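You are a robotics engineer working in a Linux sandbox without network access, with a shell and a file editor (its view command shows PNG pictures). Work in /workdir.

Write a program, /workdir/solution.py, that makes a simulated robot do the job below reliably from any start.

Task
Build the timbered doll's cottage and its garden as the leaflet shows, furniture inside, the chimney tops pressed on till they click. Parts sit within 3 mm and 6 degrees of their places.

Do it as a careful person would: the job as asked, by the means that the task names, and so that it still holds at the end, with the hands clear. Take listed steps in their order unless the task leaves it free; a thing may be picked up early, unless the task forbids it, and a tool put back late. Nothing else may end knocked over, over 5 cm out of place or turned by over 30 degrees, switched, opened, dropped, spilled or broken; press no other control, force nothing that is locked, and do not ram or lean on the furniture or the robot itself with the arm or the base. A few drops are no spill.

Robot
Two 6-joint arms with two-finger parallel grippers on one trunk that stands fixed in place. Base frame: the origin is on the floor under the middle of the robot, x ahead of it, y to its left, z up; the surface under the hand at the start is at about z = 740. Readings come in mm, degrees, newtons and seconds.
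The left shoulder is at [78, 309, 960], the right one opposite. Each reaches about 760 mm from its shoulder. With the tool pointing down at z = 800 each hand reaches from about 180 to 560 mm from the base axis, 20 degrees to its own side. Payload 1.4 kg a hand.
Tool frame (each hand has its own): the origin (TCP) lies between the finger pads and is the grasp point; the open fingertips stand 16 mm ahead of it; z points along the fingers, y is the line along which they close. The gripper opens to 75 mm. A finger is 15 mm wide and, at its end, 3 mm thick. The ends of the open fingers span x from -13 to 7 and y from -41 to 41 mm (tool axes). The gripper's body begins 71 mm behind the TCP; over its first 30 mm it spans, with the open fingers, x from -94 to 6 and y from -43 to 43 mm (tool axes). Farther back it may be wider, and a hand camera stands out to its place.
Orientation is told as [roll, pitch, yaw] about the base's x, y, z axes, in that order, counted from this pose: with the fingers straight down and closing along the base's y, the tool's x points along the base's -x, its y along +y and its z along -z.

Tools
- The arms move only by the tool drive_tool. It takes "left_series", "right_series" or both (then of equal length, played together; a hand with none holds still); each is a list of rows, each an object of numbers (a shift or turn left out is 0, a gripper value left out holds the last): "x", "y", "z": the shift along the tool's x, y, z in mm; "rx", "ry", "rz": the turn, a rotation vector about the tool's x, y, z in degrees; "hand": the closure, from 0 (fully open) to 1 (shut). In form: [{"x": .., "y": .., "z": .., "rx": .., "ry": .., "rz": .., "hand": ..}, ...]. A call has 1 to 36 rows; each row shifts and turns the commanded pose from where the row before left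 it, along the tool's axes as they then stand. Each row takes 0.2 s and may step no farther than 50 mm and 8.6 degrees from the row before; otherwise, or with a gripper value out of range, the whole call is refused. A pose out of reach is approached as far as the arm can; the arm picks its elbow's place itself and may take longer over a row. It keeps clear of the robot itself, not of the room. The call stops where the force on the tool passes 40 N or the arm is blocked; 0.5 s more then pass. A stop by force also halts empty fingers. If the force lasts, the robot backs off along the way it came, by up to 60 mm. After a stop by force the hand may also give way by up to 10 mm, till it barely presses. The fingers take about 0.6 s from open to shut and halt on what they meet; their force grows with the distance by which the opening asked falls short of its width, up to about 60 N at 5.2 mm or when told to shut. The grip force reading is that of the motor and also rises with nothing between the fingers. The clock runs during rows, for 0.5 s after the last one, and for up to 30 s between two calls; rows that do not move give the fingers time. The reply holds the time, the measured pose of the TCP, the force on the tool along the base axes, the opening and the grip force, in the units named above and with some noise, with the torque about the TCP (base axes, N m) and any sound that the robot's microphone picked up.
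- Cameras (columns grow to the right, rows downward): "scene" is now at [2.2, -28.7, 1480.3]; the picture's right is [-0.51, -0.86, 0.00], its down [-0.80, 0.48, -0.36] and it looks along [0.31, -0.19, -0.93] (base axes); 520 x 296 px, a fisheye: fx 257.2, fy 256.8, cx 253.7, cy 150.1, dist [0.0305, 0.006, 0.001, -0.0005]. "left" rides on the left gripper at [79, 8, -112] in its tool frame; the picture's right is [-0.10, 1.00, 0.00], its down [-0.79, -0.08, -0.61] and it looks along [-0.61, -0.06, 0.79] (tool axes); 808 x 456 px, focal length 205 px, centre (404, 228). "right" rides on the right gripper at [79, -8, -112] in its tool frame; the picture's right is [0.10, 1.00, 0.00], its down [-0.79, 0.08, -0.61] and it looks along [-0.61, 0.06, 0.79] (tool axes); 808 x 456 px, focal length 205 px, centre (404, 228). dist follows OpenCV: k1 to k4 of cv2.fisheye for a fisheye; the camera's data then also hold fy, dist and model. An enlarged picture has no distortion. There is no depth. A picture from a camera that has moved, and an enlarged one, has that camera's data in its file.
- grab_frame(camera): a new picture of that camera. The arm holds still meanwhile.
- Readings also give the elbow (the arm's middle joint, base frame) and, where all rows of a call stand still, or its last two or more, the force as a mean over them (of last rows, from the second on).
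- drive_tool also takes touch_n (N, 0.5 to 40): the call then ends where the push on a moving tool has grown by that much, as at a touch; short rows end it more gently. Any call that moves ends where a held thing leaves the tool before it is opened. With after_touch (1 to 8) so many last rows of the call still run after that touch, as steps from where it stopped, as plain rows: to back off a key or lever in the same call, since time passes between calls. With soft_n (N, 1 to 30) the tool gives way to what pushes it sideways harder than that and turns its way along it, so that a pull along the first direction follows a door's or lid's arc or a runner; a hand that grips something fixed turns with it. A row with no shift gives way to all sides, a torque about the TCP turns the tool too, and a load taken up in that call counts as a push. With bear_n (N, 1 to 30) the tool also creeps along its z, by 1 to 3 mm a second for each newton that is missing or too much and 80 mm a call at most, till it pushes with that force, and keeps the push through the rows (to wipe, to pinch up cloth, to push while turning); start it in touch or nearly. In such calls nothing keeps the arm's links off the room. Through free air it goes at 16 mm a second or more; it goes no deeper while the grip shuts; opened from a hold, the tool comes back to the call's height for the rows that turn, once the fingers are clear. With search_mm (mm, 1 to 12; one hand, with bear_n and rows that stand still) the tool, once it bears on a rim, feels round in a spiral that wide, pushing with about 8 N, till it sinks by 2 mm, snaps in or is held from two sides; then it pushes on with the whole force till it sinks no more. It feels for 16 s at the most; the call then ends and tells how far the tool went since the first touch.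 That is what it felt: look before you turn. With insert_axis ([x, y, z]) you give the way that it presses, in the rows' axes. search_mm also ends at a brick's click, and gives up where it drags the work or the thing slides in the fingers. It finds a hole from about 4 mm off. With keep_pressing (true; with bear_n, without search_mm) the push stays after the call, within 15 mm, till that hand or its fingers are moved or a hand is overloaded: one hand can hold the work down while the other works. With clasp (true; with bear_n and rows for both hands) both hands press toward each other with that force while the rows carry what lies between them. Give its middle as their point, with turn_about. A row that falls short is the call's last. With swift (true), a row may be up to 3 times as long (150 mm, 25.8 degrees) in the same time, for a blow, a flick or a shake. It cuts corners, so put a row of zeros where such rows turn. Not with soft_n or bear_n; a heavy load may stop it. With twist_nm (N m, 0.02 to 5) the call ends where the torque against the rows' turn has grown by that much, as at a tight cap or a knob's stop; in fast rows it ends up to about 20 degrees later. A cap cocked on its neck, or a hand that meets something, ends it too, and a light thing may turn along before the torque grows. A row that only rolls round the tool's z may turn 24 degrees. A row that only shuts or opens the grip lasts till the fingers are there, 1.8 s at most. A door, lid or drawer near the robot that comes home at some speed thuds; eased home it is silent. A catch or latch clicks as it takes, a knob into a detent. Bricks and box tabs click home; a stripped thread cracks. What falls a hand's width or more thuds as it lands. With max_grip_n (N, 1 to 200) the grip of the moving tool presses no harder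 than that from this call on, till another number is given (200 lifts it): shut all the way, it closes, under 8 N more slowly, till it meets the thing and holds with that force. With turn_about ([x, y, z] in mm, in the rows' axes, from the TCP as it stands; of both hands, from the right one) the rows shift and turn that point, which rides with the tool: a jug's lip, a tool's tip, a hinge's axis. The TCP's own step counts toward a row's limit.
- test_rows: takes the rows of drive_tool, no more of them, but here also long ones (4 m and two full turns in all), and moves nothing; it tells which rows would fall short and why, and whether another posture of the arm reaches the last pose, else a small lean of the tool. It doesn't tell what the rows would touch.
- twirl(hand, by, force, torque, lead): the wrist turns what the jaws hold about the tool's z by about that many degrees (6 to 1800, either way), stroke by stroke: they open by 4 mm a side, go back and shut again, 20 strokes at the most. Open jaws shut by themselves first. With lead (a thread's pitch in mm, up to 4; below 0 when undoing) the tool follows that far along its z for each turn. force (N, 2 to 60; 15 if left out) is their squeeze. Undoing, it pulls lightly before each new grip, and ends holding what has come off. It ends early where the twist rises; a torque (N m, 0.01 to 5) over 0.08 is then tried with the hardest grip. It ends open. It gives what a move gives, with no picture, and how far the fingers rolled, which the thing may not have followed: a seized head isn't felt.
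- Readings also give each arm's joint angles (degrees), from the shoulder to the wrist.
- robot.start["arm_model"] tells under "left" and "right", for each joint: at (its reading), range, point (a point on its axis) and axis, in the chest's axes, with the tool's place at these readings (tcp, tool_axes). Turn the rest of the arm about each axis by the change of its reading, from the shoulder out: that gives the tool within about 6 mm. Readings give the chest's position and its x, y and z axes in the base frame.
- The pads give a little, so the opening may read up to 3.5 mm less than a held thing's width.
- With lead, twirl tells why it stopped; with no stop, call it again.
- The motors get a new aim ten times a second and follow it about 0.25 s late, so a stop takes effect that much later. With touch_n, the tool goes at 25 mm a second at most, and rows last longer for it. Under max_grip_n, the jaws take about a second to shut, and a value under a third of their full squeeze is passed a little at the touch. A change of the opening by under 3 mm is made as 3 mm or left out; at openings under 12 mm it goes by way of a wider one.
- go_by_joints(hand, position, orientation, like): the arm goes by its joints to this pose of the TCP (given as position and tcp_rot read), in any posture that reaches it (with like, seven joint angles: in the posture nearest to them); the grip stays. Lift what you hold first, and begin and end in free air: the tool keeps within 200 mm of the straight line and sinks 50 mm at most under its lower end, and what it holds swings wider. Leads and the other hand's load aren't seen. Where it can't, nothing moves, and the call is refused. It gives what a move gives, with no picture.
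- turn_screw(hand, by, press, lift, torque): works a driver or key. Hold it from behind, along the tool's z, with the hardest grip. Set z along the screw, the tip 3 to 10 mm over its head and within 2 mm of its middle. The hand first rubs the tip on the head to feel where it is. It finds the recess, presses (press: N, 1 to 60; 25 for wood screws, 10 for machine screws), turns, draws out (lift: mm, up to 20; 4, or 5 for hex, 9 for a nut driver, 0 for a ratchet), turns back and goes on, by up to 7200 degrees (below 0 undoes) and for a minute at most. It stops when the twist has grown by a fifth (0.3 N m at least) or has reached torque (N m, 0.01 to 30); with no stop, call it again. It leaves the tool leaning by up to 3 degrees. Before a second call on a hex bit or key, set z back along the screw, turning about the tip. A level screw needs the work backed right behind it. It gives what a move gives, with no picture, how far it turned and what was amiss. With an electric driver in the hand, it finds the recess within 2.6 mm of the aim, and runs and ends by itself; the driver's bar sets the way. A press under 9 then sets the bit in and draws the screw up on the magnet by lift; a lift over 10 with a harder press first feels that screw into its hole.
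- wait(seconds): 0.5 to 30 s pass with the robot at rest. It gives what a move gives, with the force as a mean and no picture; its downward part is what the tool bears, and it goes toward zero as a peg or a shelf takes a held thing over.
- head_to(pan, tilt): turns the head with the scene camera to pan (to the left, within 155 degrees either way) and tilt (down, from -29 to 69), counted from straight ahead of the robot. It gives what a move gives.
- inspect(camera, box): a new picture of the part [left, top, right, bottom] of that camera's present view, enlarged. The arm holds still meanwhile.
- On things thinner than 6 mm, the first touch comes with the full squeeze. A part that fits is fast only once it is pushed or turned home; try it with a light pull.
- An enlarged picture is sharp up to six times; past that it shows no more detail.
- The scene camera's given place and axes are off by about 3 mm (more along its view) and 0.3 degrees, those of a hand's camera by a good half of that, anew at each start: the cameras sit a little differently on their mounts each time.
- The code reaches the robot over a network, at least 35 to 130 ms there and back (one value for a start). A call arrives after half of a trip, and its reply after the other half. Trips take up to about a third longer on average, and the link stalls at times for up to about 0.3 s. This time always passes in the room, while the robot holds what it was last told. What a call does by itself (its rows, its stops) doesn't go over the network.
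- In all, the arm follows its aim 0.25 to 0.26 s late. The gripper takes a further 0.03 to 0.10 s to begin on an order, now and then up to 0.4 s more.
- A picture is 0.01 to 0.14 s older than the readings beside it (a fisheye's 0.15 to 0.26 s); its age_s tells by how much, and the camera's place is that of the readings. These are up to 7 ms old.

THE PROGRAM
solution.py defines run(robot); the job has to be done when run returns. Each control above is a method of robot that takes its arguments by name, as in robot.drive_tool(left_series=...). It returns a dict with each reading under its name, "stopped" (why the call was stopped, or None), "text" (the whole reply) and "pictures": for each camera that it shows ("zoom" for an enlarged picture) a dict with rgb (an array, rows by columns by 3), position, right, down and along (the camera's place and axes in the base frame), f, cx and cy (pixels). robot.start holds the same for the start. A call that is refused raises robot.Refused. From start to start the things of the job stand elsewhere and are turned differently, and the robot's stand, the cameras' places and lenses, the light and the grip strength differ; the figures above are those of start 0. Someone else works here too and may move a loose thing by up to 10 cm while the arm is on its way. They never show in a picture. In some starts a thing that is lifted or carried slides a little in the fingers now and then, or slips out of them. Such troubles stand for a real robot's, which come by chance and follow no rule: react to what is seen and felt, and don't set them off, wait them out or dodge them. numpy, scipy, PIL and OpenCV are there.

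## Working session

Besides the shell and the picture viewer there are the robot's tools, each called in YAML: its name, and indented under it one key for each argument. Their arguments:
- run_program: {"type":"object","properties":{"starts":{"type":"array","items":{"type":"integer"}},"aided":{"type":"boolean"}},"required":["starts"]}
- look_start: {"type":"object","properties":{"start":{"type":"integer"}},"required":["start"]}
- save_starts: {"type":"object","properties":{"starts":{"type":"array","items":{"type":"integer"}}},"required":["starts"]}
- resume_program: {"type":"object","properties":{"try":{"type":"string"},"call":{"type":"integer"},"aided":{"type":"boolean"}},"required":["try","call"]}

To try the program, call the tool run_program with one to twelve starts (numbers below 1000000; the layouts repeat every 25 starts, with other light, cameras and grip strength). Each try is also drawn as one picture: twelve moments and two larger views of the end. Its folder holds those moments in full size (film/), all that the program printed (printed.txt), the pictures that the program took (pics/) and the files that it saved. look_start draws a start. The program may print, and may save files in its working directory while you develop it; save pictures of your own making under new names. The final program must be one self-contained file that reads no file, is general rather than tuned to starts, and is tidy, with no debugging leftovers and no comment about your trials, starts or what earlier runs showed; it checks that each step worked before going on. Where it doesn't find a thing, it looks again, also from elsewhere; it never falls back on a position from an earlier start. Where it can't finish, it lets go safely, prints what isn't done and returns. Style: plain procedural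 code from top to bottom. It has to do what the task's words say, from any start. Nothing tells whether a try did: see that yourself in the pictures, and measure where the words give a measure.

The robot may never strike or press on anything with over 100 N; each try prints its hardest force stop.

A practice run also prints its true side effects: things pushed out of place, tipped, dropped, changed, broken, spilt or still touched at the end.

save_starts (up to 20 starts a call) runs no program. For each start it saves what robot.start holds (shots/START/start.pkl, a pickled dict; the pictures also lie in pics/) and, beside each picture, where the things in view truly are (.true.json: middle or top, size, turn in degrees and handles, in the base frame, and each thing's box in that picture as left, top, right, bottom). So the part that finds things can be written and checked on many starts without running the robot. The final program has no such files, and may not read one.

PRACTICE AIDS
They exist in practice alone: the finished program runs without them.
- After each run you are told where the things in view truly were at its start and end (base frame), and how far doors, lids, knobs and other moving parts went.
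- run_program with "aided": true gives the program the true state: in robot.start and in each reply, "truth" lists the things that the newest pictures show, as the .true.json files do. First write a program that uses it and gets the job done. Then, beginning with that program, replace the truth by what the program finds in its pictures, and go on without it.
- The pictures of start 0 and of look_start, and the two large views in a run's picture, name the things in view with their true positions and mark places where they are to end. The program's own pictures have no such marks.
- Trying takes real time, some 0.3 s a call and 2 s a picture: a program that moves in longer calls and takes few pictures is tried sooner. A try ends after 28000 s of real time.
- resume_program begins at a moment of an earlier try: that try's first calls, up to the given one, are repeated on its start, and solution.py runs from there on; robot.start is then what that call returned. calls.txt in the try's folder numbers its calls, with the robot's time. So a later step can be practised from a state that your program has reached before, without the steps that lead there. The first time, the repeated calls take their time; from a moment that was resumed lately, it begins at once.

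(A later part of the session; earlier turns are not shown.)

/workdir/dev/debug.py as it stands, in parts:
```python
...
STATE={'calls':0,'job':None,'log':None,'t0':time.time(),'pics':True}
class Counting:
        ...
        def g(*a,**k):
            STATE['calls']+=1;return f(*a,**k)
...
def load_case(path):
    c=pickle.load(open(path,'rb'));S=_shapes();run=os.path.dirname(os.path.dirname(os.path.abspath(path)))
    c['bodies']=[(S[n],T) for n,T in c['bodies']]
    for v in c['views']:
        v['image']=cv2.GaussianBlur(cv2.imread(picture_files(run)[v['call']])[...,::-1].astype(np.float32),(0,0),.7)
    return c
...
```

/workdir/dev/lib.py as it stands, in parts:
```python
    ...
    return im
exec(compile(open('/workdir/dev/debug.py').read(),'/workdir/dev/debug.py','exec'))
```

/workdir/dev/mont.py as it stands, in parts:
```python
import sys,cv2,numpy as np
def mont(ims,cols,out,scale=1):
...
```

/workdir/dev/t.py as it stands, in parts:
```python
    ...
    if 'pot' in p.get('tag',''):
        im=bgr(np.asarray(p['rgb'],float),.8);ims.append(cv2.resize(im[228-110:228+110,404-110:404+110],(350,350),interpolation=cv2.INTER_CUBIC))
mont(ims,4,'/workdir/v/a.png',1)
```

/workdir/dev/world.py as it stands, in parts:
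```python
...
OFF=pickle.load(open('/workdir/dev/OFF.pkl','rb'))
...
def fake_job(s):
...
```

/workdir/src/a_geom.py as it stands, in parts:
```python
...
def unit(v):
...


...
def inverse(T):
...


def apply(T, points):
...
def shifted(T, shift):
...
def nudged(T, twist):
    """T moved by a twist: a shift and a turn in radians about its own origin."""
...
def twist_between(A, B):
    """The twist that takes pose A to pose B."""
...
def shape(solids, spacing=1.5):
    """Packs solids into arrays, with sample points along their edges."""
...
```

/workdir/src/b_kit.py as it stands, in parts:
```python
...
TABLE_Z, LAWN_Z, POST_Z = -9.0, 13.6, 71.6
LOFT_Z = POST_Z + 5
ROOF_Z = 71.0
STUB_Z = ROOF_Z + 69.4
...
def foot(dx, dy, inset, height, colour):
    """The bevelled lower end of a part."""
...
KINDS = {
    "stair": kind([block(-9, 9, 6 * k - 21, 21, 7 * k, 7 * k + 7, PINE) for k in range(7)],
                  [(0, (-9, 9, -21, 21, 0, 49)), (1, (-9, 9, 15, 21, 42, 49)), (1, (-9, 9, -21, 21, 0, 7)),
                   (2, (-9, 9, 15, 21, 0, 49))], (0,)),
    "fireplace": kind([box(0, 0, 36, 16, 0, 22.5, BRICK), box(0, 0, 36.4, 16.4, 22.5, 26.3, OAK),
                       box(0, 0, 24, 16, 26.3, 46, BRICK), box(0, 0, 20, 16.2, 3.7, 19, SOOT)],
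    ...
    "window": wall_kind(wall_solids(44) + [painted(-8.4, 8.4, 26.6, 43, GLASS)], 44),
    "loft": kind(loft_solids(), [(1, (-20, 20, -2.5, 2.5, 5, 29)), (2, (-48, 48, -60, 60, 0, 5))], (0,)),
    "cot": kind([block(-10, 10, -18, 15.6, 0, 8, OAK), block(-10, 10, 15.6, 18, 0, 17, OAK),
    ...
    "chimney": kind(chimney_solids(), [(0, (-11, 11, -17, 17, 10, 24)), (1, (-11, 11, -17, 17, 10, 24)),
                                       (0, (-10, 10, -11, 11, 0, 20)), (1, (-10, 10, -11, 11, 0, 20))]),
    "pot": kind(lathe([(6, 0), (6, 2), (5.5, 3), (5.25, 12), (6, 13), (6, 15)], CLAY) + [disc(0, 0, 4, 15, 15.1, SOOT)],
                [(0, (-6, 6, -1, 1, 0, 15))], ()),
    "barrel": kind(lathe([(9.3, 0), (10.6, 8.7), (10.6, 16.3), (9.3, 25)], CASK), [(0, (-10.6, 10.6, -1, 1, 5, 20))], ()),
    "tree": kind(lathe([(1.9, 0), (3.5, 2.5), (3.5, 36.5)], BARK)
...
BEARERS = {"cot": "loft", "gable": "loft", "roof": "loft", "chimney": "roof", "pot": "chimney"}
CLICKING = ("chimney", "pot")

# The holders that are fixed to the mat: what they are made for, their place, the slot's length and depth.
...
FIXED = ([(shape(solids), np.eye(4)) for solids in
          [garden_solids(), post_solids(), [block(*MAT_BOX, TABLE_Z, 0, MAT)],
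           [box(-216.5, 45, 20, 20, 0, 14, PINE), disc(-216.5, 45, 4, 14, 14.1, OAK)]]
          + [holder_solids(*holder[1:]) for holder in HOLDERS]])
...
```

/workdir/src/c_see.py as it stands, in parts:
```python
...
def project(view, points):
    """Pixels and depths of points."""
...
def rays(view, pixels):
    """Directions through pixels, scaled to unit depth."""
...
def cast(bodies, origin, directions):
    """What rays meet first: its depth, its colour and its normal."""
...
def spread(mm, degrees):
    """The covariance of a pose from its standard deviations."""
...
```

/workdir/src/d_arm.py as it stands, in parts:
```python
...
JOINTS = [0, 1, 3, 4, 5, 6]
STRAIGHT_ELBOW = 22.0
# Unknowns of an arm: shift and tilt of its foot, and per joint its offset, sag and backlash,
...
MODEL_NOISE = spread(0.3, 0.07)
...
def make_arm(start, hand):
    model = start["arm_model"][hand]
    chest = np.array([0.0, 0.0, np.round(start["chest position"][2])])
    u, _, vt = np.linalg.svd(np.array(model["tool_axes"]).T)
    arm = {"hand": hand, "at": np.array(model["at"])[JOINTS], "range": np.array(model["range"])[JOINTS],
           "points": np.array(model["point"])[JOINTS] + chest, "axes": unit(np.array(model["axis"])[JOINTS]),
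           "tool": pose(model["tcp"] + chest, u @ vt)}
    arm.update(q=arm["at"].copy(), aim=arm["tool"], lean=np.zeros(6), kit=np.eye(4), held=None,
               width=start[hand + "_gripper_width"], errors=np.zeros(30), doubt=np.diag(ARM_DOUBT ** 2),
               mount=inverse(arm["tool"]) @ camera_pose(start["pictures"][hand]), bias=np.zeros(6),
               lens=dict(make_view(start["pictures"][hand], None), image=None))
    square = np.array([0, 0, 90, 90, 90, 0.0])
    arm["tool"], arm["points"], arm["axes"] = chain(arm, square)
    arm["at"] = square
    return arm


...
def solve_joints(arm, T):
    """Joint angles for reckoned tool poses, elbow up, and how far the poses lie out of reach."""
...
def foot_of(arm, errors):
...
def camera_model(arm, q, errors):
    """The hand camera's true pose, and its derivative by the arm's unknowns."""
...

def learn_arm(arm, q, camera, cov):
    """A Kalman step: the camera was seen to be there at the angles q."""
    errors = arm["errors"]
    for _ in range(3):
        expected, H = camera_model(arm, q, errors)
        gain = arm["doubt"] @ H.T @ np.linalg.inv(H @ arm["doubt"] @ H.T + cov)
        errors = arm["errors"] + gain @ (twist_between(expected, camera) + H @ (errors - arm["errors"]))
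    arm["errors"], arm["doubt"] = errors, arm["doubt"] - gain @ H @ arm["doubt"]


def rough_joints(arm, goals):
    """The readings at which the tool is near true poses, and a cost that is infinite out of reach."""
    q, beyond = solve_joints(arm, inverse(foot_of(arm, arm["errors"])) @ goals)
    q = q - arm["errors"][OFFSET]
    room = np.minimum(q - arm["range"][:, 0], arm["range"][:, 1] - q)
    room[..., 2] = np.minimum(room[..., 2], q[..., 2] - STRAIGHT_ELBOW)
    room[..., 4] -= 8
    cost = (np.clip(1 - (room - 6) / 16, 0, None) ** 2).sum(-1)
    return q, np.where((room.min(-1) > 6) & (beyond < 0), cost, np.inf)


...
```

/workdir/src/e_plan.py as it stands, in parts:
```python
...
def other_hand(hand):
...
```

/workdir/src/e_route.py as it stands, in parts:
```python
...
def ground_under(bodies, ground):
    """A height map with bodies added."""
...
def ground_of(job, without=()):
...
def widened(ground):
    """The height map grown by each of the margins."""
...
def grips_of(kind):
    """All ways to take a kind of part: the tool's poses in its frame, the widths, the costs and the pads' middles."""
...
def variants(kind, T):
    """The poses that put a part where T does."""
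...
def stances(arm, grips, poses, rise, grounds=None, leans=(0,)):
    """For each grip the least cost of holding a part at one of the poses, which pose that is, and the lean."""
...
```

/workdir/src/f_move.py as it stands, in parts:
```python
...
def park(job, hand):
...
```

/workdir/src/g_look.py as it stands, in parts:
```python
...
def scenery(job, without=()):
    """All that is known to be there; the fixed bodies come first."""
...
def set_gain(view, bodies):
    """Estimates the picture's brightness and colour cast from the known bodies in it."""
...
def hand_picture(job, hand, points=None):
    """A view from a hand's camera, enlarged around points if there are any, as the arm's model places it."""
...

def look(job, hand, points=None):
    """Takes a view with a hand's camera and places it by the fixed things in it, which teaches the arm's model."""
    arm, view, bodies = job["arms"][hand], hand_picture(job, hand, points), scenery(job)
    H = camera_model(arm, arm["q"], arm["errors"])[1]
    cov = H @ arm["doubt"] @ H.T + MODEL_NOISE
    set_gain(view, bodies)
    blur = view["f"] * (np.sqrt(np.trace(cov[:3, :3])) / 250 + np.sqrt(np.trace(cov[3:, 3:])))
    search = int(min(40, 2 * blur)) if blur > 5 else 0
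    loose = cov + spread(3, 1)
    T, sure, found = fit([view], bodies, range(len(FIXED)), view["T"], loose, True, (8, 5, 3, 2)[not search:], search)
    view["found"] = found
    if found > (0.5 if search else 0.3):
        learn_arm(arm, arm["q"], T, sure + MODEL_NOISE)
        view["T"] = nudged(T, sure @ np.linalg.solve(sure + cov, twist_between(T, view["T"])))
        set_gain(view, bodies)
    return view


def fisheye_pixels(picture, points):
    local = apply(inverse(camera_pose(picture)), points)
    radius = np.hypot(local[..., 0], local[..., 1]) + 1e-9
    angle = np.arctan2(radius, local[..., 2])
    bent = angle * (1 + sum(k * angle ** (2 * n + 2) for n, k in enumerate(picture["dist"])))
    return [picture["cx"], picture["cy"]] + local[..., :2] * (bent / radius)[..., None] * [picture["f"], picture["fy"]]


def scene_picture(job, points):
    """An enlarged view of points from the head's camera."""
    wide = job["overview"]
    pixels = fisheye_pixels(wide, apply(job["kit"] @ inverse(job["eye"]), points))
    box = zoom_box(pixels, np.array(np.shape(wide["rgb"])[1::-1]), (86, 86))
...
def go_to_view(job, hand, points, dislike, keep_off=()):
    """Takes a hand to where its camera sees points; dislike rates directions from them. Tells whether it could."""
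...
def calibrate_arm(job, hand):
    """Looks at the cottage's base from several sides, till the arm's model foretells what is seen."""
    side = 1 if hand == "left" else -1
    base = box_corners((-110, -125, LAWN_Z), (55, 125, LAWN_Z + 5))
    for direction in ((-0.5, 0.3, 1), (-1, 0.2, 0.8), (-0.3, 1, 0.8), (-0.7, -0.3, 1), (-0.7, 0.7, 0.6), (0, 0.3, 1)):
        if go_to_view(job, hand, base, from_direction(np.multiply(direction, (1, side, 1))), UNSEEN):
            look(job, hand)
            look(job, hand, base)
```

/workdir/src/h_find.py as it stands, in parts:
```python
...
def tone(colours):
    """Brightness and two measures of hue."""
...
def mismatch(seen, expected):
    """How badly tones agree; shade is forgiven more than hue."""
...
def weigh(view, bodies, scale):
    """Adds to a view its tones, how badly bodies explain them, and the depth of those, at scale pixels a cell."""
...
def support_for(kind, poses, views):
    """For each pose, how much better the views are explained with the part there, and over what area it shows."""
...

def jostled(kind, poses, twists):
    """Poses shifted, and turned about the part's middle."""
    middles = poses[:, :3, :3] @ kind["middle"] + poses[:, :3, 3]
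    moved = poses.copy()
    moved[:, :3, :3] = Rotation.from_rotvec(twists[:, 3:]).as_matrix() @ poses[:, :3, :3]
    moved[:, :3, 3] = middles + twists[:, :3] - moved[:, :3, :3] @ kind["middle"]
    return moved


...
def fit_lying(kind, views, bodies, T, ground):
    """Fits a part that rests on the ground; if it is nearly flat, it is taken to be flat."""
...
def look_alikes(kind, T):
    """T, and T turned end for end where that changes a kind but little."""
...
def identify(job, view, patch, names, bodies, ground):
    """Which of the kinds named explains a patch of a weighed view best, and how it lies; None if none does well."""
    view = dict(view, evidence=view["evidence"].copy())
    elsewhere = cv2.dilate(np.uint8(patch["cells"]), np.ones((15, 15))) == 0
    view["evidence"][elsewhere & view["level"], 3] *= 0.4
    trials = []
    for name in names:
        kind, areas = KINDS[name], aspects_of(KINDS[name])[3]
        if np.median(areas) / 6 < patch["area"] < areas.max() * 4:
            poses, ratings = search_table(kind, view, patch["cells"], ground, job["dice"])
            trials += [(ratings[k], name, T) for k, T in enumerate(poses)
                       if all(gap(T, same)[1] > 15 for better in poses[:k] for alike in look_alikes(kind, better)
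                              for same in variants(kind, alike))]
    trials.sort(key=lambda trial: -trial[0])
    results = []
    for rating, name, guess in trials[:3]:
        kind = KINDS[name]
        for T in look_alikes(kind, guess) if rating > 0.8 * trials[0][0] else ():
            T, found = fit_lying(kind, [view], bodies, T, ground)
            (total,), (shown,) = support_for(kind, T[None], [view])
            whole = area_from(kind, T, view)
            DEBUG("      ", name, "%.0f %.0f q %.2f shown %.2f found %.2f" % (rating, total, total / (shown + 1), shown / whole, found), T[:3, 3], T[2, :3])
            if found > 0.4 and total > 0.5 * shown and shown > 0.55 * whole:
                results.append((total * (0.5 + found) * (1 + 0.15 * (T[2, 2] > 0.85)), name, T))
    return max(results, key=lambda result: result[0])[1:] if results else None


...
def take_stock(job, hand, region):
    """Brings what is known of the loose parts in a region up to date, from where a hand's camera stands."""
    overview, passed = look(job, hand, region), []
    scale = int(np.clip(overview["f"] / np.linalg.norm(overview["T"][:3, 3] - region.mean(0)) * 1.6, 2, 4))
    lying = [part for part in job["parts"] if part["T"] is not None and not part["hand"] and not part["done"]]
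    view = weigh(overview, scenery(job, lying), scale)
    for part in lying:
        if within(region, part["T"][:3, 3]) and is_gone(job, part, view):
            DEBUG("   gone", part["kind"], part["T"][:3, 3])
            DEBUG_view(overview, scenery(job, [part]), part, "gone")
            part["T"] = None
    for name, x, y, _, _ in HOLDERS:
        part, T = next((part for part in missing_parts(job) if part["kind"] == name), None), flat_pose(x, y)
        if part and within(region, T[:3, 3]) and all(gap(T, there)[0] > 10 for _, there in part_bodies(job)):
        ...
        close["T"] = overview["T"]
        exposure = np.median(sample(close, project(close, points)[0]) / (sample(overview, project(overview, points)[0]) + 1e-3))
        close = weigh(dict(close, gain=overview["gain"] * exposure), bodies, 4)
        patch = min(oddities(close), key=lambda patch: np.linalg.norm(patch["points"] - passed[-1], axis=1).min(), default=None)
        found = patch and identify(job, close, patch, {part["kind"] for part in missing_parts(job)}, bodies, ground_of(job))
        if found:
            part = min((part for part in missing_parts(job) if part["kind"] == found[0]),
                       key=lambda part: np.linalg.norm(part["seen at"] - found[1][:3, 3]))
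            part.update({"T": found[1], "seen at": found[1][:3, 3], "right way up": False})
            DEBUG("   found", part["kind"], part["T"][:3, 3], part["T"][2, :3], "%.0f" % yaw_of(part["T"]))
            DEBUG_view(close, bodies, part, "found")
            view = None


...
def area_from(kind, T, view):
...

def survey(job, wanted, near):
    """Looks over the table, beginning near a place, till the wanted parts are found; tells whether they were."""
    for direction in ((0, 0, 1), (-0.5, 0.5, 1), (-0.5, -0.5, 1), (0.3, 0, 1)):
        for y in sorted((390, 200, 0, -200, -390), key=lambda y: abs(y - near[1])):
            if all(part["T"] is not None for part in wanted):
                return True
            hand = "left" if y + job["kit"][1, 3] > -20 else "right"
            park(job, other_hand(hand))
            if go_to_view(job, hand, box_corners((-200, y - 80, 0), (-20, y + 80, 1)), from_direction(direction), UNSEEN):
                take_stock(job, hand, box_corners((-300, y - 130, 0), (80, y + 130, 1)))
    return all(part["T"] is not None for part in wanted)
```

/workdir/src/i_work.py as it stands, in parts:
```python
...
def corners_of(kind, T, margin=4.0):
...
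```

View /workdir/v/a.png

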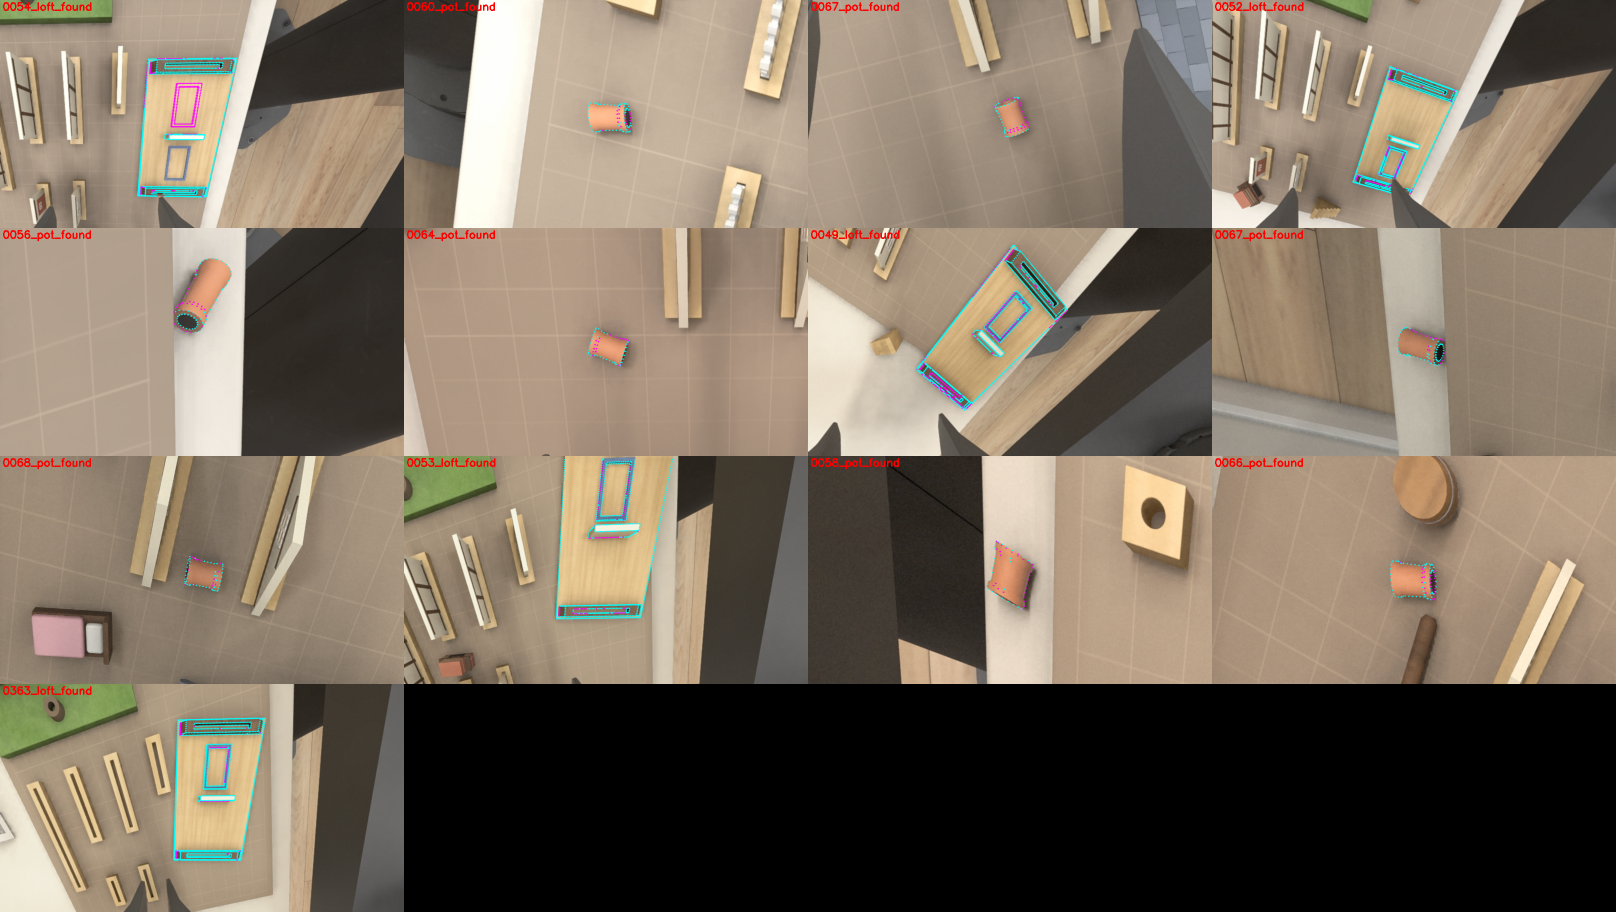

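```bash
cd /workdir; sed -i "s/p\['rgb'\]/p['pic']['rgb']/; s/mont(ims,4,'\/workdir\/v\/a.png',1)/mont(ims,5,'\/workdir\/v\/a.png',.8)/" dev/t.py; python3 dev/t.py
```

```text
(no output)
```

View /workdir/v/a.png

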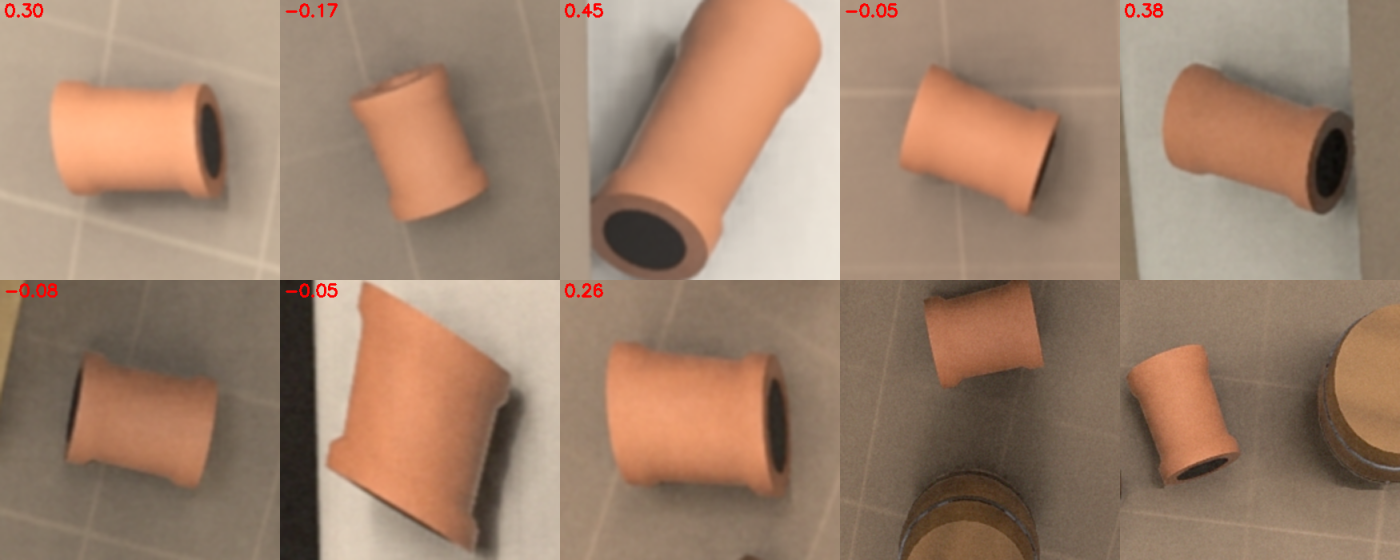

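```bash
cd /workdir; sed -n 68,175p runs/033_start0/log.txt | cut -c1-170 | grep -v "patch\|SAVED"
```

```text
  86    found tree [-218.72 -256.65    3.12] [-0.96  0.28  0.07] -118
  86 stair take left w18.0 tilt 10 lean 0 total 12.9 at [-191.  406.   -9.] then table tilt 10 lean 0 cost 0.0 sunk None
  90    last look 0.70 [ 1.1  -0.19 -0.13] [-0.04 -0.79  0.12]
  92    close_on [0.28 0.16 0.41] [ 0.07 -0.19  0.1 ]
  93    grip 17.3 18 60.7
  94 stair table  tilt 10 lean 0 cost 0.0 sunk None
  97    held 0.56 ['0.84'] [-1.33  0.02  0.19] [ 0.33 -0.3  -0.17] sd [0.31 0.33 0.5 ]
 103 stair take left w6.0 tilt 50 lean 0 total 6.5 at [-170.  128.   -0.] then goal tilt 50 lean 0 cost 0.9 sunk 4
 107    last look 0.98 [-2.06 -2.36 -0.04] [-0.12 -0.12  1.82]
 109    close_on [-0.19 -1.58  0.21] [ 0.24 -0.04  0.09]
 110    close_on [ 1.78 -0.71  3.2 ] [-0.22 -0.21  0.03]
 111    close_on [ 1.8  -0.56  1.07] [-0.18 -0.26 -0.02]
 112    close_on [ 0.72 -0.16  0.16] [-0.26 -0.2   0.08]
 113    grip 4.6 6 60.0
 114 stair goal  tilt 50 lean 0 cost 0.9 sunk 4
 122    held 0.71 ['0.73', '0.71'] [1.26 0.17 0.57] [ 0.02  0.01 -0.1 ] sd [0.21 0.16 0.15]
 123    hover 2.34 -3.26
 124    hover 0.34 0.40
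 126    held 0.63 ['0.68', '0.71'] [ 0.26 -0.01  0.47] [-0.15 -0.29 -0.08] sd [0.21 0.16 0.15]
 126    aligned 0.38 0.90
 127    lowered to 4 errors 1.24 -0.74 [-0.1  0.2  4. ]
 129    held 0.68 ['0.73', '0.72'] [ 0.11 -0.41  0.49] [-0.23 -0.06  0.04] sd [0.21 0.17 0.15]
 129    entered 0.88 -0.17
 134    placed 0.89 off 0.56 angle 0.42 [-0.32  0.46 -0.03]
 135 fireplace take left w36.0 tilt 1 lean 0 total 7.4 at [-81. 383.   0.] then table tilt 0 lean 0 cost 0.0 sunk None
 139    last look 0.79 [ 0.72  1.16 -0.24] [ 1.32 -0.04 -0.  ]
 141    close_on [ 0.33  0.84 -0.44] [ 0.5   0.26 -0.11]
 142    grip 35.0 36.0 60.2
 143 fireplace table  tilt 0 lean 0 cost 0.0 sunk None
 146    held 0.73 ['0.88'] [ 0.   -0.15 -0.32] [-0.33  0.03 -0.2 ] sd [0.19 0.16 0.35]
 152 fireplace take right w16.0 tilt 30 lean 0 total 1.0 at [-202.  110.    0.] then goal tilt 30 lean 0 cost 0.3 sunk 4
 157    last look 0.59 [-0.7  -0.91 -0.3 ] [-0.27 -0.33 -0.7 ]
 159    close_on [2.74 2.35 1.82] [ 0.08 -0.58 -0.12]
 160    close_on [-0.    0.43  1.18] [ 0.15 -0.    0.1 ]
 161    grip 15.1 16.0 59.8
 162 fireplace goal  tilt 30 lean 0 cost 0.3 sunk 4
 169    held 0.52 ['0.71', '0.81'] [ 1.59 -1.88  0.93] [-0.6  -0.32 -1.39] sd [0.18 0.19 0.16]
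 170    hover 1.28 0.55
 171    hover 1.04 -1.37
 172    hover 1.06 -0.13
 173    hover 0.71 -1.06
 175    held 0.41 ['0.69', '0.78'] [-0.43  1.02  0.45] [-0.73  0.19  0.02] sd [0.19 0.19 0.18]
 175    aligned 1.78 -0.45
 176    hover 1.81 2.66
 177    hover 1.40 -1.05
 178    hover 0.50 0.50
 180    held 0.40 ['0.67', '0.77'] [-0.21  0.99 -0.17] [ 0.05 -0.04  0.05] sd [0.2  0.18 0.18]
 180    aligned 1.49 0.35
 181    hover 1.01 1.21
 182    hover 0.92 0.50
 183    hover 0.29 0.84
 185    held 0.41 ['0.67', '0.76'] [ 0.09 -0.05  0.02] [ 0.05  0.09 -0.08] sd [0.2  0.19 0.18]
 185    aligned 0.34 0.90
 186    lowered to 4 errors 0.85 0.02 [1.  0.5 5.8]
 190    searched in hand 0.40 -> 0.51
 190    held 0.40 ['0.79', '0.81'] [0.71 0.19 0.52] [ 0.37 -0.4   0.38] sd [0.24 0.33 0.19]
 190    entered 0.33 0.49
 195    placed 0.47 off 0.86 angle 1.05 [ 0.86 -0.08  0.01]
 196 long wall take left w4.0 tilt 18 lean -15 total 28.2 at [ 34. 232.   0.] then hand 
 201    last look 0.85 [-0.05 -0.17  0.38] [-0.04  0.08  0.  ]
 203    close_on [ 1.65 -3.33  4.07] [-0.04 -0.57 -0.25]
 204    close_on [-2.73 -2.99  1.65] [-0.05  0.13 -0.28]
 205    close_on [ 0.86 -2.7   0.28] [-0.04 -0.38 -0.3 ]
 206    close_on [-0.11 -1.74 -1.14] [ 0.06  0.12 -0.31]
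 207    grip 3.1 4.0 59.6
 208 long wall hand  
 210    MISHAP no clear way for the right arm
 210 long wall hand  
 211    MISHAP no clear way for the right arm
 211 long wall hand  
 212    MISHAP no clear way for the right arm
 212 long wall hand  
 213    MISHAP no clear way for the right arm
 213 long wall hand  
 221    searched in hand 0.38 -> 0.51
 221    held 0.38 ['0.86', '0.72'] [ 0.94 -1.   -0.71] [ 0.94 -0.23  1.05] sd [0.95 1.17 1.02]
 223    close_on [-0.59 -0.15 -0.75] [ 0.02 -0.02 -0.13]
 224    grip 3.0 4.0 60.1
 228 long wall goal  tilt 62 lean -18 cost 10.1 sunk 8
 235    held 0.71 ['0.72', '0.82'] [0.33 7.36 0.3 ] [ 7.73 -0.08  2.38] sd [0.23 0.16 0.2 ]
 235 long wall goal  tilt 54 lean -18 cost 9.8 sunk 8
 241    held 0.72 ['0.75', '0.81'] [ 0.11 -0.28 -0.66] [ 0.13  0.04 -0.02] sd [0.21 0.16 0.2 ]
 242    hover 1.67 -0.53
 243    hover 0.98 -3.81
 244    hover 1.40 -1.76
 245    hover 1.17 -0.91
 246    hover 1.75 -0.68
 247    hover 1.25 0.09
 249    held 0.75 ['0.75', '0.81'] [0.15 0.46 0.58] [0.03 0.05 0.  ] sd [0.2  0.16 0.2 ]
 249    aligned 1.64 0.71
 250    hover 1.65 1.03
 251    hover 1.90 -1.36
 252    hover 2.12 -0.12
 253    hover 3.83 -3.05
```

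```bash
cd /workdir; cat > dev/t.py <<'E'
import lib
from world import *
def make(elbow,j5):
    def rough_joints(arm, goals):
        q, beyond = solve_joints(arm, inverse(foot_of(arm, arm["errors"])) @ goals)
        room = np.minimum(q - arm["range"][:, 0], arm["range"][:, 1] - q)
        room[..., 2] = np.minimum(room[..., 2], q[..., 2] - elbow)
        room[..., 4] -= j5
        cost = (np.clip(1 - (room - 6) / 16, 0, None) ** 2).sum(-1)
        return q, np.where((room.min(-1) > 6) & (beyond < 0), cost, np.inf)
    lib.rough_joints=rough_joints;return rough_joints
for s in (0,12,10,1,18):
    job=fake_job(s);part=job['parts'][2];K=KINDS['long wall'];g=grips_of(K)
    for p in job['parts'][:2]: p['T']=p['goal']
    G=widened(ground_of(job,[part]));print('start',s,OFF[s])
    for elbow,j5 in ((22,8),(31,8),(31,0),(31,-4)):
        rj=make(elbow,j5);out=[]
        for nm,T,rise in (('pick',part['T'],25),('goal',shifted(part['goal'],50*Z),24)):
            for h in HANDS:
                st=stances(job['arms'][h],g,variants(K,T),rise,G,LEANS+(-21,21,-24,24));ok=np.isfinite(st['cost'])
                if ok.any():
                    k=np.argmin(np.where(ok,abs(st['lean'])*10+st['cost']+g['cost'],1e9));q=rj(job['arms'][h],st['tool'][k])[0]
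                    out.append('%s %s lean %d tilt %d pad %s q3 %d q5 %d'%(nm,h[0],st['lean'][k],np.degrees(np.arccos(-st['tool'][k][2,2])),g['pad'][k][1:].round(),q[2],q[4]))
        print('  ',elbow,j5,' | '.join(out))
E
python3 dev/t.py
```

```text
start 0 [594.35 -80.   749.  ]
   22 8 pick l lean -12 tilt 23 pad [-1. 49.] q3 36 q5 71 | pick r lean -24 tilt 54 pad [-66.  52.] q3 36 q5 56 | goal l lean 6 tilt 80 pad [44. 52.] q3 31 q5 20 | goal r lean -15 tilt 51 pad [16. 49.] q3 36 q5 43
   31 8 pick l lean 12 tilt 41 pad [ 2. 49.] q3 41 q5 51 | goal l lean 9 tilt 80 pad [54. 52.] q3 39 q5 20 | goal r lean -15 tilt 61 pad [31. 34.] q3 41 q5 32
   31 0 pick l lean 12 tilt 41 pad [ 2. 49.] q3 41 q5 51 | goal l lean 0 tilt 90 pad [55. 55.] q3 39 q5 15 | goal r lean -15 tilt 70 pad [18. 53.] q3 42 q5 22
   31 -4 pick l lean 12 tilt 41 pad [ 2. 49.] q3 41 q5 51 | goal l lean 0 tilt 90 pad [55. 55.] q3 39 q5 15 | goal r lean -15 tilt 70 pad [18. 53.] q3 42 q5 22
start 12 [594.35  20.   749.  ]
   22 8 pick l lean -12 tilt 11 pad [-5. 49.] q3 39 q5 90 | goal l lean 9 tilt 70 pad [33. 33.] q3 31 q5 24 | goal r lean -9 tilt 70 pad [45. 26.] q3 30 q5 25
   31 8 pick l lean 12 tilt 23 pad [-3. 42.] q3 41 q5 70 | goal l lean 12 tilt 70 pad [33. 33.] q3 40 q5 24 | goal r lean -12 tilt 80 pad [20. 52.] q3 47 q5 19
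   31 0 pick l lean 12 tilt 23 pad [-3. 42.] q3 41 q5 70 | goal l lean 9 tilt 80 pad [20. 52.] q3 45 q5 15 | goal r lean 0 tilt 90 pad [22. 55.] q3 44 q5 13
   31 -4 pick l lean 12 tilt 23 pad [-3. 42.] q3 41 q5 70 | goal l lean 0 tilt 90 pad [22. 55.] q3 50 q5 9 | goal r lean 0 tilt 90 pad [22. 55.] q3 44 q5 13
start 10 [544.35 -80.   749.  ]
   22 8 pick l lean 0 tilt 20 pad [-1. 49.] q3 41 q5 70 | pick r lean -9 tilt 50 pad [-66.  48.] q3 38 q5 51 | goal l lean 0 tilt 70 pad [18. 53.] q3 44 q5 29 | goal r lean 0 tilt 50 pad [16. 53.] q3 40 q5 40
   31 8 pick l lean 0 tilt 30 pad [-1. 52.] q3 44 q5 60 | pick r lean -12 tilt 51 pad [-66.  52.] q3 46 q5 52 | goal l lean 0 tilt 70 pad [18. 53.] q3 44 q5 29 | goal r lean 0 tilt 60 pad [27. 48.] q3 44 q5 30
   31 0 pick l lean 0 tilt 30 pad [-1. 52.] q3 44 q5 60 | pick r lean -12 tilt 51 pad [-66.  52.] q3 46 q5 52 | goal l lean 0 tilt 70 pad [18. 53.] q3 44 q5 29 | goal r lean 0 tilt 60 pad [27. 48.] q3 44 q5 30
   31 -4 pick l lean 0 tilt 30 pad [-1. 52.] q3 44 q5 60 | pick r lean -12 tilt 51 pad [-66.  52.] q3 46 q5 52 | goal l lean 0 tilt 70 pad [18. 53.] q3 44 q5 29 | goal r lean 0 tilt 70 pad [18. 53.] q3 49 q5 20
start 1 [544.35  70.   749.  ]
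   22 8 pick l lean 0 tilt 0 pad [-4. 41.] q3 39 q5 89 | goal l lean 0 tilt 50 pad [16. 53.] q3 41 q5 40 | goal r lean 0 tilt 70 pad [18. 53.] q3 46 q5 29
   31 8 pick l lean 3 tilt 2 pad [-5. 46.] q3 49 q5 90 | goal l lean 0 tilt 50 pad [26. 45.] q3 42 q5 40 | goal r lean 0 tilt 70 pad [18. 53.] q3 46 q5 29
   31 0 pick l lean 3 tilt 2 pad [-5. 46.] q3 49 q5 90 | goal l lean 0 tilt 50 pad [26. 45.] q3 42 q5 40 | goal r lean 0 tilt 70 pad [18. 53.] q3 46 q5 29
   31 -4 pick l lean 3 tilt 2 pad [-5. 46.] q3 49 q5 90 | goal l lean 0 tilt 50 pad [26. 45.] q3 42 q5 40 | goal r lean 0 tilt 70 pad [18. 53.] q3 46 q5 29
start 18 [ 544.35 -130.    749.  ]
   22 8 pick l lean 0 tilt 30 pad [-1. 52.] q3 42 q5 60 | pick r lean -3 tilt 50 pad [-66.  48.] q3 37 q5 46 | goal l lean 0 tilt 80 pad [20. 52.] q3 47 q5 27 | goal r lean 3 tilt 30 pad [ 1. 48.] q3 40 q5 60
   31 8 pick l lean 0 tilt 30 pad [-1. 52.] q3 42 q5 60 | pick r lean -6 tilt 50 pad [-60.  55.] q3 42 q5 48 | goal l lean 0 tilt 80 pad [20. 52.] q3 47 q5 27 | goal r lean 3 tilt 40 pad [14. 46.] q3 43 q5 50
   31 0 pick l lean 0 tilt 30 pad [-1. 52.] q3 42 q5 60 | pick r lean -6 tilt 50 pad [-60.  55.] q3 42 q5 48 | goal l lean 0 tilt 80 pad [20. 52.] q3 47 q5 27 | goal r lean 3 tilt 40 pad [14. 46.] q3 43 q5 50
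   31 -4 pick l lean 0 tilt 30 pad [-1. 52.] q3 42 q5 60 | pick r lean -6 tilt 50 pad [-60.  55.] q3 42 q5 48 | goal l lean 0 tilt 80 pad [20. 52.] q3 47 q5 27 | goal r lean 3 tilt 40 pad [14. 46.] q3 43 q5 50
```

```bash
cd /workdir; cp -r src /tmp/src_ctx6; python3 - <<'E'
import re
def sub(f,a,b,n=1):
    s=open(f).read();assert s.count(a)>=1,(f,a);open(f,'w').write(s.replace(a,b) if n==0 else s.replace(a,b,n))
# kit
f='src/b_kit.py'
sub(f,'ROOF_Z = 71.0','ROOF_Z = 71.6')
sub(f,'CLICKING = ("chimney", "pot")\n','')
sub(f,'[(1, (-20, 20, -2.5, 2.5, 5, 29)), (2, (-48, 48, -60, 60, 0, 5))], (0,)),','[(1, (-20, 20, -2.5, 2.5, 5, 29)), (0, (-20, 20, -2.5, 2.5, 5, 29)),\n                                 (2, (-48, 48, -60, 60, 0, 5))], (0,)),')
sub(f,'[(0, (-6, 6, -1, 1, 0, 15))], ()),','[(0, (-6, 6, -1, 1, 0, 15)), (2, (-6, 6, -6, 6, 0, 15))], ()),')
sub(f,'CASK), [(0, (-10.6, 10.6, -1, 1, 5, 20))], ()),','CASK),\n                   [(0, (-10.6, 10.6, -1, 1, 5, 20)), (2, (-9, 9, -9, 9, 0, 25))], ()),')
sub(f,'(0, (-10, 10, -11, 11, 0, 20)), (1, (-10, 10, -11, 11, 0, 20))]),','(0, (-10, 10, -11, 11, 0, 20)), (1, (-10, 10, -11, 11, 0, 20)),\n                                       (2, (-10, 10, -6, 6, 0, 24))]),')
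# arm
f='src/d_arm.py'
sub(f,'STRAIGHT_ELBOW = 22.0','STRAIGHT_ELBOW = 31.0  # nearer to straight, the joints\' friction reads as a great force')
sub(f,'room[..., 4] -= 8','room[..., 4] -= 4')
sub(f,'''def learn_arm(arm, q, camera, cov):
    """A Kalman step: the camera was seen to be there at the angles q."""
    errors = arm["errors"]
''','''def learn_arm(arm, camera, cov, trusted):
    """A Kalman step: the camera was seen to be there. A surprise from a trusted view shakes the belief in the foot."""
    q, errors = arm["q"], arm["errors"]
    expected, H = camera_model(arm, q, errors)
    miss = twist_between(expected, camera)
    if trusted and miss @ np.linalg.solve(H @ arm["doubt"] @ H.T + cov, miss) > 25:
        arm["doubt"][:3, :3] += np.outer(miss[:3], miss[:3])
''')
sub(f,'bias=np.zeros(6),\n','bias=np.zeros(6), looked=np.zeros(6),\n')
f='src/g_look.py'
s=open(f).read();a=s.index('def look(');b=s.index('def fisheye_pixels')
s=s[:a]+'''def look(job, hand, points=None):
    """Takes a view with a hand's camera and places it by the fixed things in it, which teaches the arm's model.

    From a new place, a whole view goes before an enlarged one.
    """
    arm, whole = job["arms"][hand], points is None
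    if whole:
        arm["looked"] = arm["q"]
    elif np.linalg.norm((arm["q"] - arm["looked"]) * LEVERS) > 70:
        look(job, hand)
    view, bodies = hand_picture(job, hand, points), scenery(job)
    H = camera_model(arm, arm["q"], arm["errors"])[1]
    cov = H @ arm["doubt"] @ H.T + MODEL_NOISE
    set_gain(view, bodies)
    blur = view["f"] * (np.sqrt(np.trace(cov[:3, :3])) / 250 + np.sqrt(np.trace(cov[3:, 3:])))
    fits = []
    for search in (int(min(40, 2 * blur)) if blur > 5 else 0, 30)[:1 + whole]:
        if not fits or fits[0][2] < 0.68:
            fits.append(fit([view], bodies, range(len(FIXED)), view["T"], cov + spread(3, 1), True, (8, 5, 3, 2)[not search:], search))
    T, sure, view["found"] = max(fits, key=lambda result: result[2])
    DEBUG_look(hand, view, T, sure)
    if view["found"] > 0.55:
        learn_arm(arm, T, sure + MODEL_NOISE, whole and view["found"] > 0.68)
        expected = camera_model(arm, arm["q"], arm["errors"])[0]
        view["T"] = nudged(T, sure @ np.linalg.solve(sure + H @ arm["doubt"] @ H.T + MODEL_NOISE, twist_between(T, expected)))
        set_gain(view, bodies)
    return view


'''+s[b:]
s=s.replace('''            look(job, hand)
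            look(job, hand, base)''','''            look(job, hand, base)''')
open(f,'w').write(s)
open('dev/debug.py','a').write('''
def DEBUG_look(hand,view,T,sure):
    d=twist_between(view['T'],T)
    if STATE['log']: print(STATE['calls'],'LOOK',hand,'f %.0f found %.2f'%(view['f'],view['found']),d[:3],np.degrees(d[3:]),'sd',np.sqrt(np.diag(sure))[:3],file=STATE['moves'],flush=True)
''')
# find
f='src/h_find.py'
sub(f,'''def jostled(kind''','''def exact_support(kind, T, view):
    """Like support_for, for one pose in one view and from all of its cells."""
    corners = project(view, apply(T, kind["shape"]["points"]))[0] / view["scale"]
    (u0, v0), (u1, v1) = np.clip([corners.min(0), corners.max(0) + 1], 0, view["evidence"].shape[1::-1]).astype(int)
    pixels = np.mgrid[v0:v1, u0:u1][::-1].reshape(2, -1).T * float(view["scale"])
    depth, colour, normal = cast([(kind["shape"], T)], view["T"][:3, 3], rays(view, pixels))
    seen = view["evidence"][v0:v1, u0:u1].reshape(-1, 5)
    slant = np.linalg.norm(rays(view, pixels), axis=1)
    area = np.where(depth < seen[:, 4] + 4, depth * view["scale"] / view["f"], 0) ** 2 / slant
    return (seen[:, 3] - np.minimum(mismatch(seen[:, :3], tone(lit(colour, normal[:, 2:]))), 2.5)) @ area, area.sum()


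def jostled(kind''')
sub(f,'''            (total,), (shown,) = support_for(kind, T[None], [view])
            whole''','''            total, shown = exact_support(kind, T, view)
            whole''')
sub(f,'''    (total,), (shown,) = support_for(kind, T[None], [view])
    pixels =''','''    total, shown = exact_support(kind, T, view)
    pixels =''')
sub(f,'''    overview, passed = look(job, hand, region), []
''','''    overview, passed = look(job, hand, region), []
    if overview["found"] < 0.45:
        return
''')
sub(f,'''            part.update({"T": found[1], "seen at": found[1][:3, 3], "right way up": False})''','''            part.update({"T": found[1], "seen at": found[1][:3, 3],
                         "end seen": abs(unit(close["T"][:3, 3] - found[1][:3, 3]) @ found[1][:3, 2]) > 0.35})''')
sub(f,'''def survey(job''','''def look_at_end(job, part):
    """Finds a lying pot anew from where one of its ends shows, as only its top is black."""
    kind, T = KINDS[part["kind"]], part["T"]
    hand = nearer_hand(job, T[1, 3])
    park(job, other_hand(hand))
    part["end seen"] = True
    if go_to_view(job, hand, corners_of(kind, T, 0), lambda sides: 12 * (np.abs(sides @ T[:3, 2]) - 0.75) ** 2):
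        part["T"] = None
        take_stock(job, hand, corners_of(kind, T, 60))


def nearer_hand(job, y):
    return "left" if y + job["kit"][1, 3] > -20 else "right"


def survey(job''')
sub(f,'''hand = "left" if y + job["kit"][1, 3] > -20 else "right"''','hand = nearer_hand(job, y)')
E
cat > dev/t.py <<'E'
from lib import *
job={'dice':np.random.default_rng(0)}
g=ground_under(FIXED,np.full(GROUND_SIZE,TABLE_Z,np.float32))
for f in sorted(glob.glob('/workdir/runs/033_start*/dbg/*_found.pkl')):
    c=load_case(f);v=weigh(c['views'][0],c['bodies'],4);K=KINDS[c['kind']];out=[]
    for T in look_alikes(K,c['T']):
        T,found=fit_lying(K,[v],c['bodies'],T,g);t,s=exact_support(K,T,v);(t0,),(s0,)=support_for(K,T[None],[v])
        out.append('tot %5.0f (%5.0f) q %.2f shown %.2f (%.2f) found %.2f => %5.0f'%(t,t0,t/s,s/area_from(K,T,v),s0/area_from(K,T,v),found,t*(.5+found)))
    print(f[24:26],'%-9s'%c['kind'],'%5.2f'%(c['T'][:3,2]@unit(v['T'][:3,3]-c['T'][:3,3])),' | '.join(out))
E
python3 dev/t.py
```

```text
/d stair      0.98 tot  1605 ( 1659) q 2.29 shown 0.92 (1.00) found 0.86 =>  2175 | tot  1039 (  929) q 1.16 shown 0.91 (1.00) found 0.17 =>   698
/d fireplace  0.98 tot  1098 (  960) q 1.77 shown 0.77 (1.00) found 0.75 =>  1372
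/d loft       0.96 tot 18362 (18804) q 1.32 shown 0.96 (0.99) found 0.69 => 21783 | tot 19842 (16167) q 1.42 shown 1.01 (0.99) found 0.84 => 26563
/d barrel     0.92 tot   708 (  679) q 1.63 shown 0.92 (1.00) found 0.71 =>   856 | tot   708 (  732) q 1.63 shown 0.93 (1.00) found 0.70 =>   847
/d pot        0.30 tot   362 (  364) q 1.94 shown 0.97 (1.00) found 0.70 =>   436 | tot   343 (  340) q 1.87 shown 1.02 (1.06) found 0.67 =>   403
/d roof       0.92 tot 21254 (21626) q 1.73 shown 0.69 (0.76) found 0.89 => 29558 | tot 19820 (22199) q 1.60 shown 0.71 (0.85) found 0.68 => 23322
/d pot       -0.17 tot   359 (  339) q 1.97 shown 1.05 (1.09) found 0.46 =>   344 | tot   350 (  336) q 1.92 shown 1.00 (1.00) found 0.37 =>   306
/d cot        0.73 tot  1057 ( 1099) q 1.63 shown 0.82 (0.89) found 0.65 =>  1210 | tot   517 (  610) q 0.78 shown 1.04 (0.95) found 0.37 =>   448
/d chimney    0.97 tot   628 (  619) q 1.16 shown 0.72 (0.67) found 0.79 =>   807
/d tree       0.26 tot  1895 ( 1902) q 1.98 shown 0.87 (0.90) found 0.61 =>  2101 | tot -1459 (-1538) q -1.42 shown 0.91 (0.94) found 0.06 =>  -812
/d stair      1.00 tot  1152 ( 1003) q 1.44 shown 0.81 (1.00) found 0.96 =>  1687 | tot   972 ( 1025) q 1.36 shown 0.81 (1.00) found 0.87 =>  1333
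/d fireplace  0.92 tot   737 (  745) q 1.18 shown 0.66 (0.61) found 0.77 =>   939
/d loft       0.96 tot 18097 (15191) q 1.39 shown 0.94 (0.92) found 0.90 => 25418 | tot 16640 (17361) q 1.28 shown 0.90 (0.92) found 0.67 => 19397
/d pot        0.45 tot   335 (  320) q 1.72 shown 0.95 (1.00) found 0.62 =>   375 | tot   299 (  286) q 1.54 shown 0.97 (0.99) found 0.44 =>   282
/d tree       0.60 tot  2176 ( 2237) q 2.16 shown 0.97 (1.05) found 0.50 =>  2171 | tot  -984 (-1036) q -1.08 shown 0.84 (0.85) found 0.02 =>  -507
/d chimney    0.96 tot   967 (  929) q 1.28 shown 1.00 (1.00) found 0.81 =>  1268
/d pot       -0.05 tot   380 (  371) q 2.23 shown 0.98 (1.00) found 0.53 =>   389 | tot   370 (  358) q 2.18 shown 0.93 (1.00) found 0.53 =>   382
/d roof       0.93 tot 24892 (25373) q 1.77 shown 0.84 (0.93) found 0.97 => 36640 | tot 23392 (27412) q 1.66 shown 0.78 (0.94) found 0.71 => 28400
/d cot        0.90 tot  1206 ( 1147) q 1.50 shown 0.96 (1.00) found 0.75 =>  1504 | tot   407 (  319) q 0.52 shown 0.94 (1.00) found 0.29 =>   322
/d barrel     0.97 tot   711 (  698) q 1.89 shown 0.89 (1.00) found 0.52 =>   728 | tot   710 (  688) q 1.88 shown 0.88 (1.00) found 0.61 =>   788
/d door       0.95 tot   454 (  528) q 0.82 shown 0.93 (1.00) found 0.50 =>   454
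3/ loft       0.95 tot 22015 (20541) q 1.57 shown 1.02 (0.99) found 0.80 => 28550 | tot 20238 (19451) q 1.44 shown 0.98 (1.00) found 0.60 => 22310
3/ stair      0.94 tot  1699 ( 1884) q 2.11 shown 0.81 (1.00) found 0.89 =>  2355 | tot   710 (  638) q 0.65 shown 0.99 (1.12) found 0.24 =>   522
3/ fireplace  0.90 tot  1234 ( 1502) q 1.39 shown 0.72 (0.84) found 0.75 =>  1545
3/ tree       0.71 tot  2040 ( 2146) q 2.12 shown 0.96 (1.02) found 0.73 =>  2513 | tot -1195 (-1439) q -1.23 shown 0.93 (1.00) found 0.03 =>  -634
3/ chimney    0.99 tot  1040 (  982) q 1.34 shown 1.00 (1.00) found 0.75 =>  1300
3/ cot        0.93 tot  1309 ( 1350) q 1.66 shown 1.00 (1.06) found 0.72 =>  1595 | tot   369 (  355) q 0.45 shown 1.00 (1.00) found 0.35 =>   314
3/ pot        0.38 tot   343 (  347) q 1.78 shown 0.99 (0.95) found 0.72 =>   419 | tot   320 (  316) q 1.66 shown 0.97 (1.00) found 0.60 =>   353
3/ pot       -0.08 tot   336 (  350) q 1.92 shown 0.97 (1.00) found 0.76 =>   422 | tot   338 (  308) q 1.94 shown 0.97 (1.00) found 0.69 =>   402
3/ roof       0.96 tot 22711 (23367) q 1.76 shown 0.71 (0.78) found 0.92 => 32185 | tot 21613 (24238) q 1.68 shown 0.72 (0.79) found 0.73 => 26673
3/ barrel     0.92 tot   763 (  732) q 1.77 shown 0.96 (1.00) found 0.59 =>   828 | tot   764 (  742) q 1.78 shown 0.95 (1.00) found 0.64 =>   874
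/d stair      0.88 tot  1282 ( 1179) q 1.49 shown 0.87 (0.85) found 1.00 =>  1924 | tot   185 (  154) q 0.15 shown 0.97 (0.95) found 0.22 =>   133
/d loft       0.95 tot 18099 (17406) q 1.50 shown 0.88 (0.85) found 0.88 => 24929 | tot 16524 (15843) q 1.37 shown 0.85 (0.87) found 0.65 => 18985
/d fireplace  0.94 tot  1210 ( 1321) q 1.34 shown 0.92 (1.00) found 0.67 =>  1418
/d pot       -0.05 tot   332 (  339) q 1.93 shown 0.98 (1.00) found 0.51 =>   334 | tot   337 (  338) q 2.01 shown 0.93 (1.00) found 0.44 =>   317
/d roof       0.89 tot 26594 (28373) q 2.08 shown 0.76 (0.85) found 0.89 => 36855 | tot 25207 (25708) q 1.97 shown 0.73 (0.80) found 0.69 => 29913
/d tree       0.10 tot  2164 ( 2256) q 2.04 shown 0.94 (1.00) found 0.81 =>  2826 | tot -1416 (-1577) q -1.33 shown 0.95 (1.02) found 0.05 =>  -774
/d barrel     0.98 tot   651 (  635) q 1.81 shown 0.89 (1.00) found 0.56 =>   690 | tot   651 (  617) q 1.82 shown 0.88 (1.00) found 0.55 =>   687
/d pot        0.26 tot   385 (  377) q 2.11 shown 0.95 (1.00) found 0.66 =>   447 | tot   365 (  351) q 2.02 shown 0.96 (1.00) found 0.67 =>   426
/d cot        0.97 tot  1263 ( 1238) q 1.63 shown 0.95 (1.00) found 0.71 =>  1526 | tot   424 (  465) q 0.56 shown 0.95 (1.00) found 0.30 =>   337
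/d chimney    0.98 tot   945 (  933) q 1.27 shown 0.99 (1.00) found 0.85 =>  1272
/d loft       0.98 tot 20011 (19495) q 1.41 shown 0.98 (1.00) found 0.92 => 28464 | tot 18587 (17180) q 1.31 shown 0.96 (1.00) found 0.78 => 23736
```

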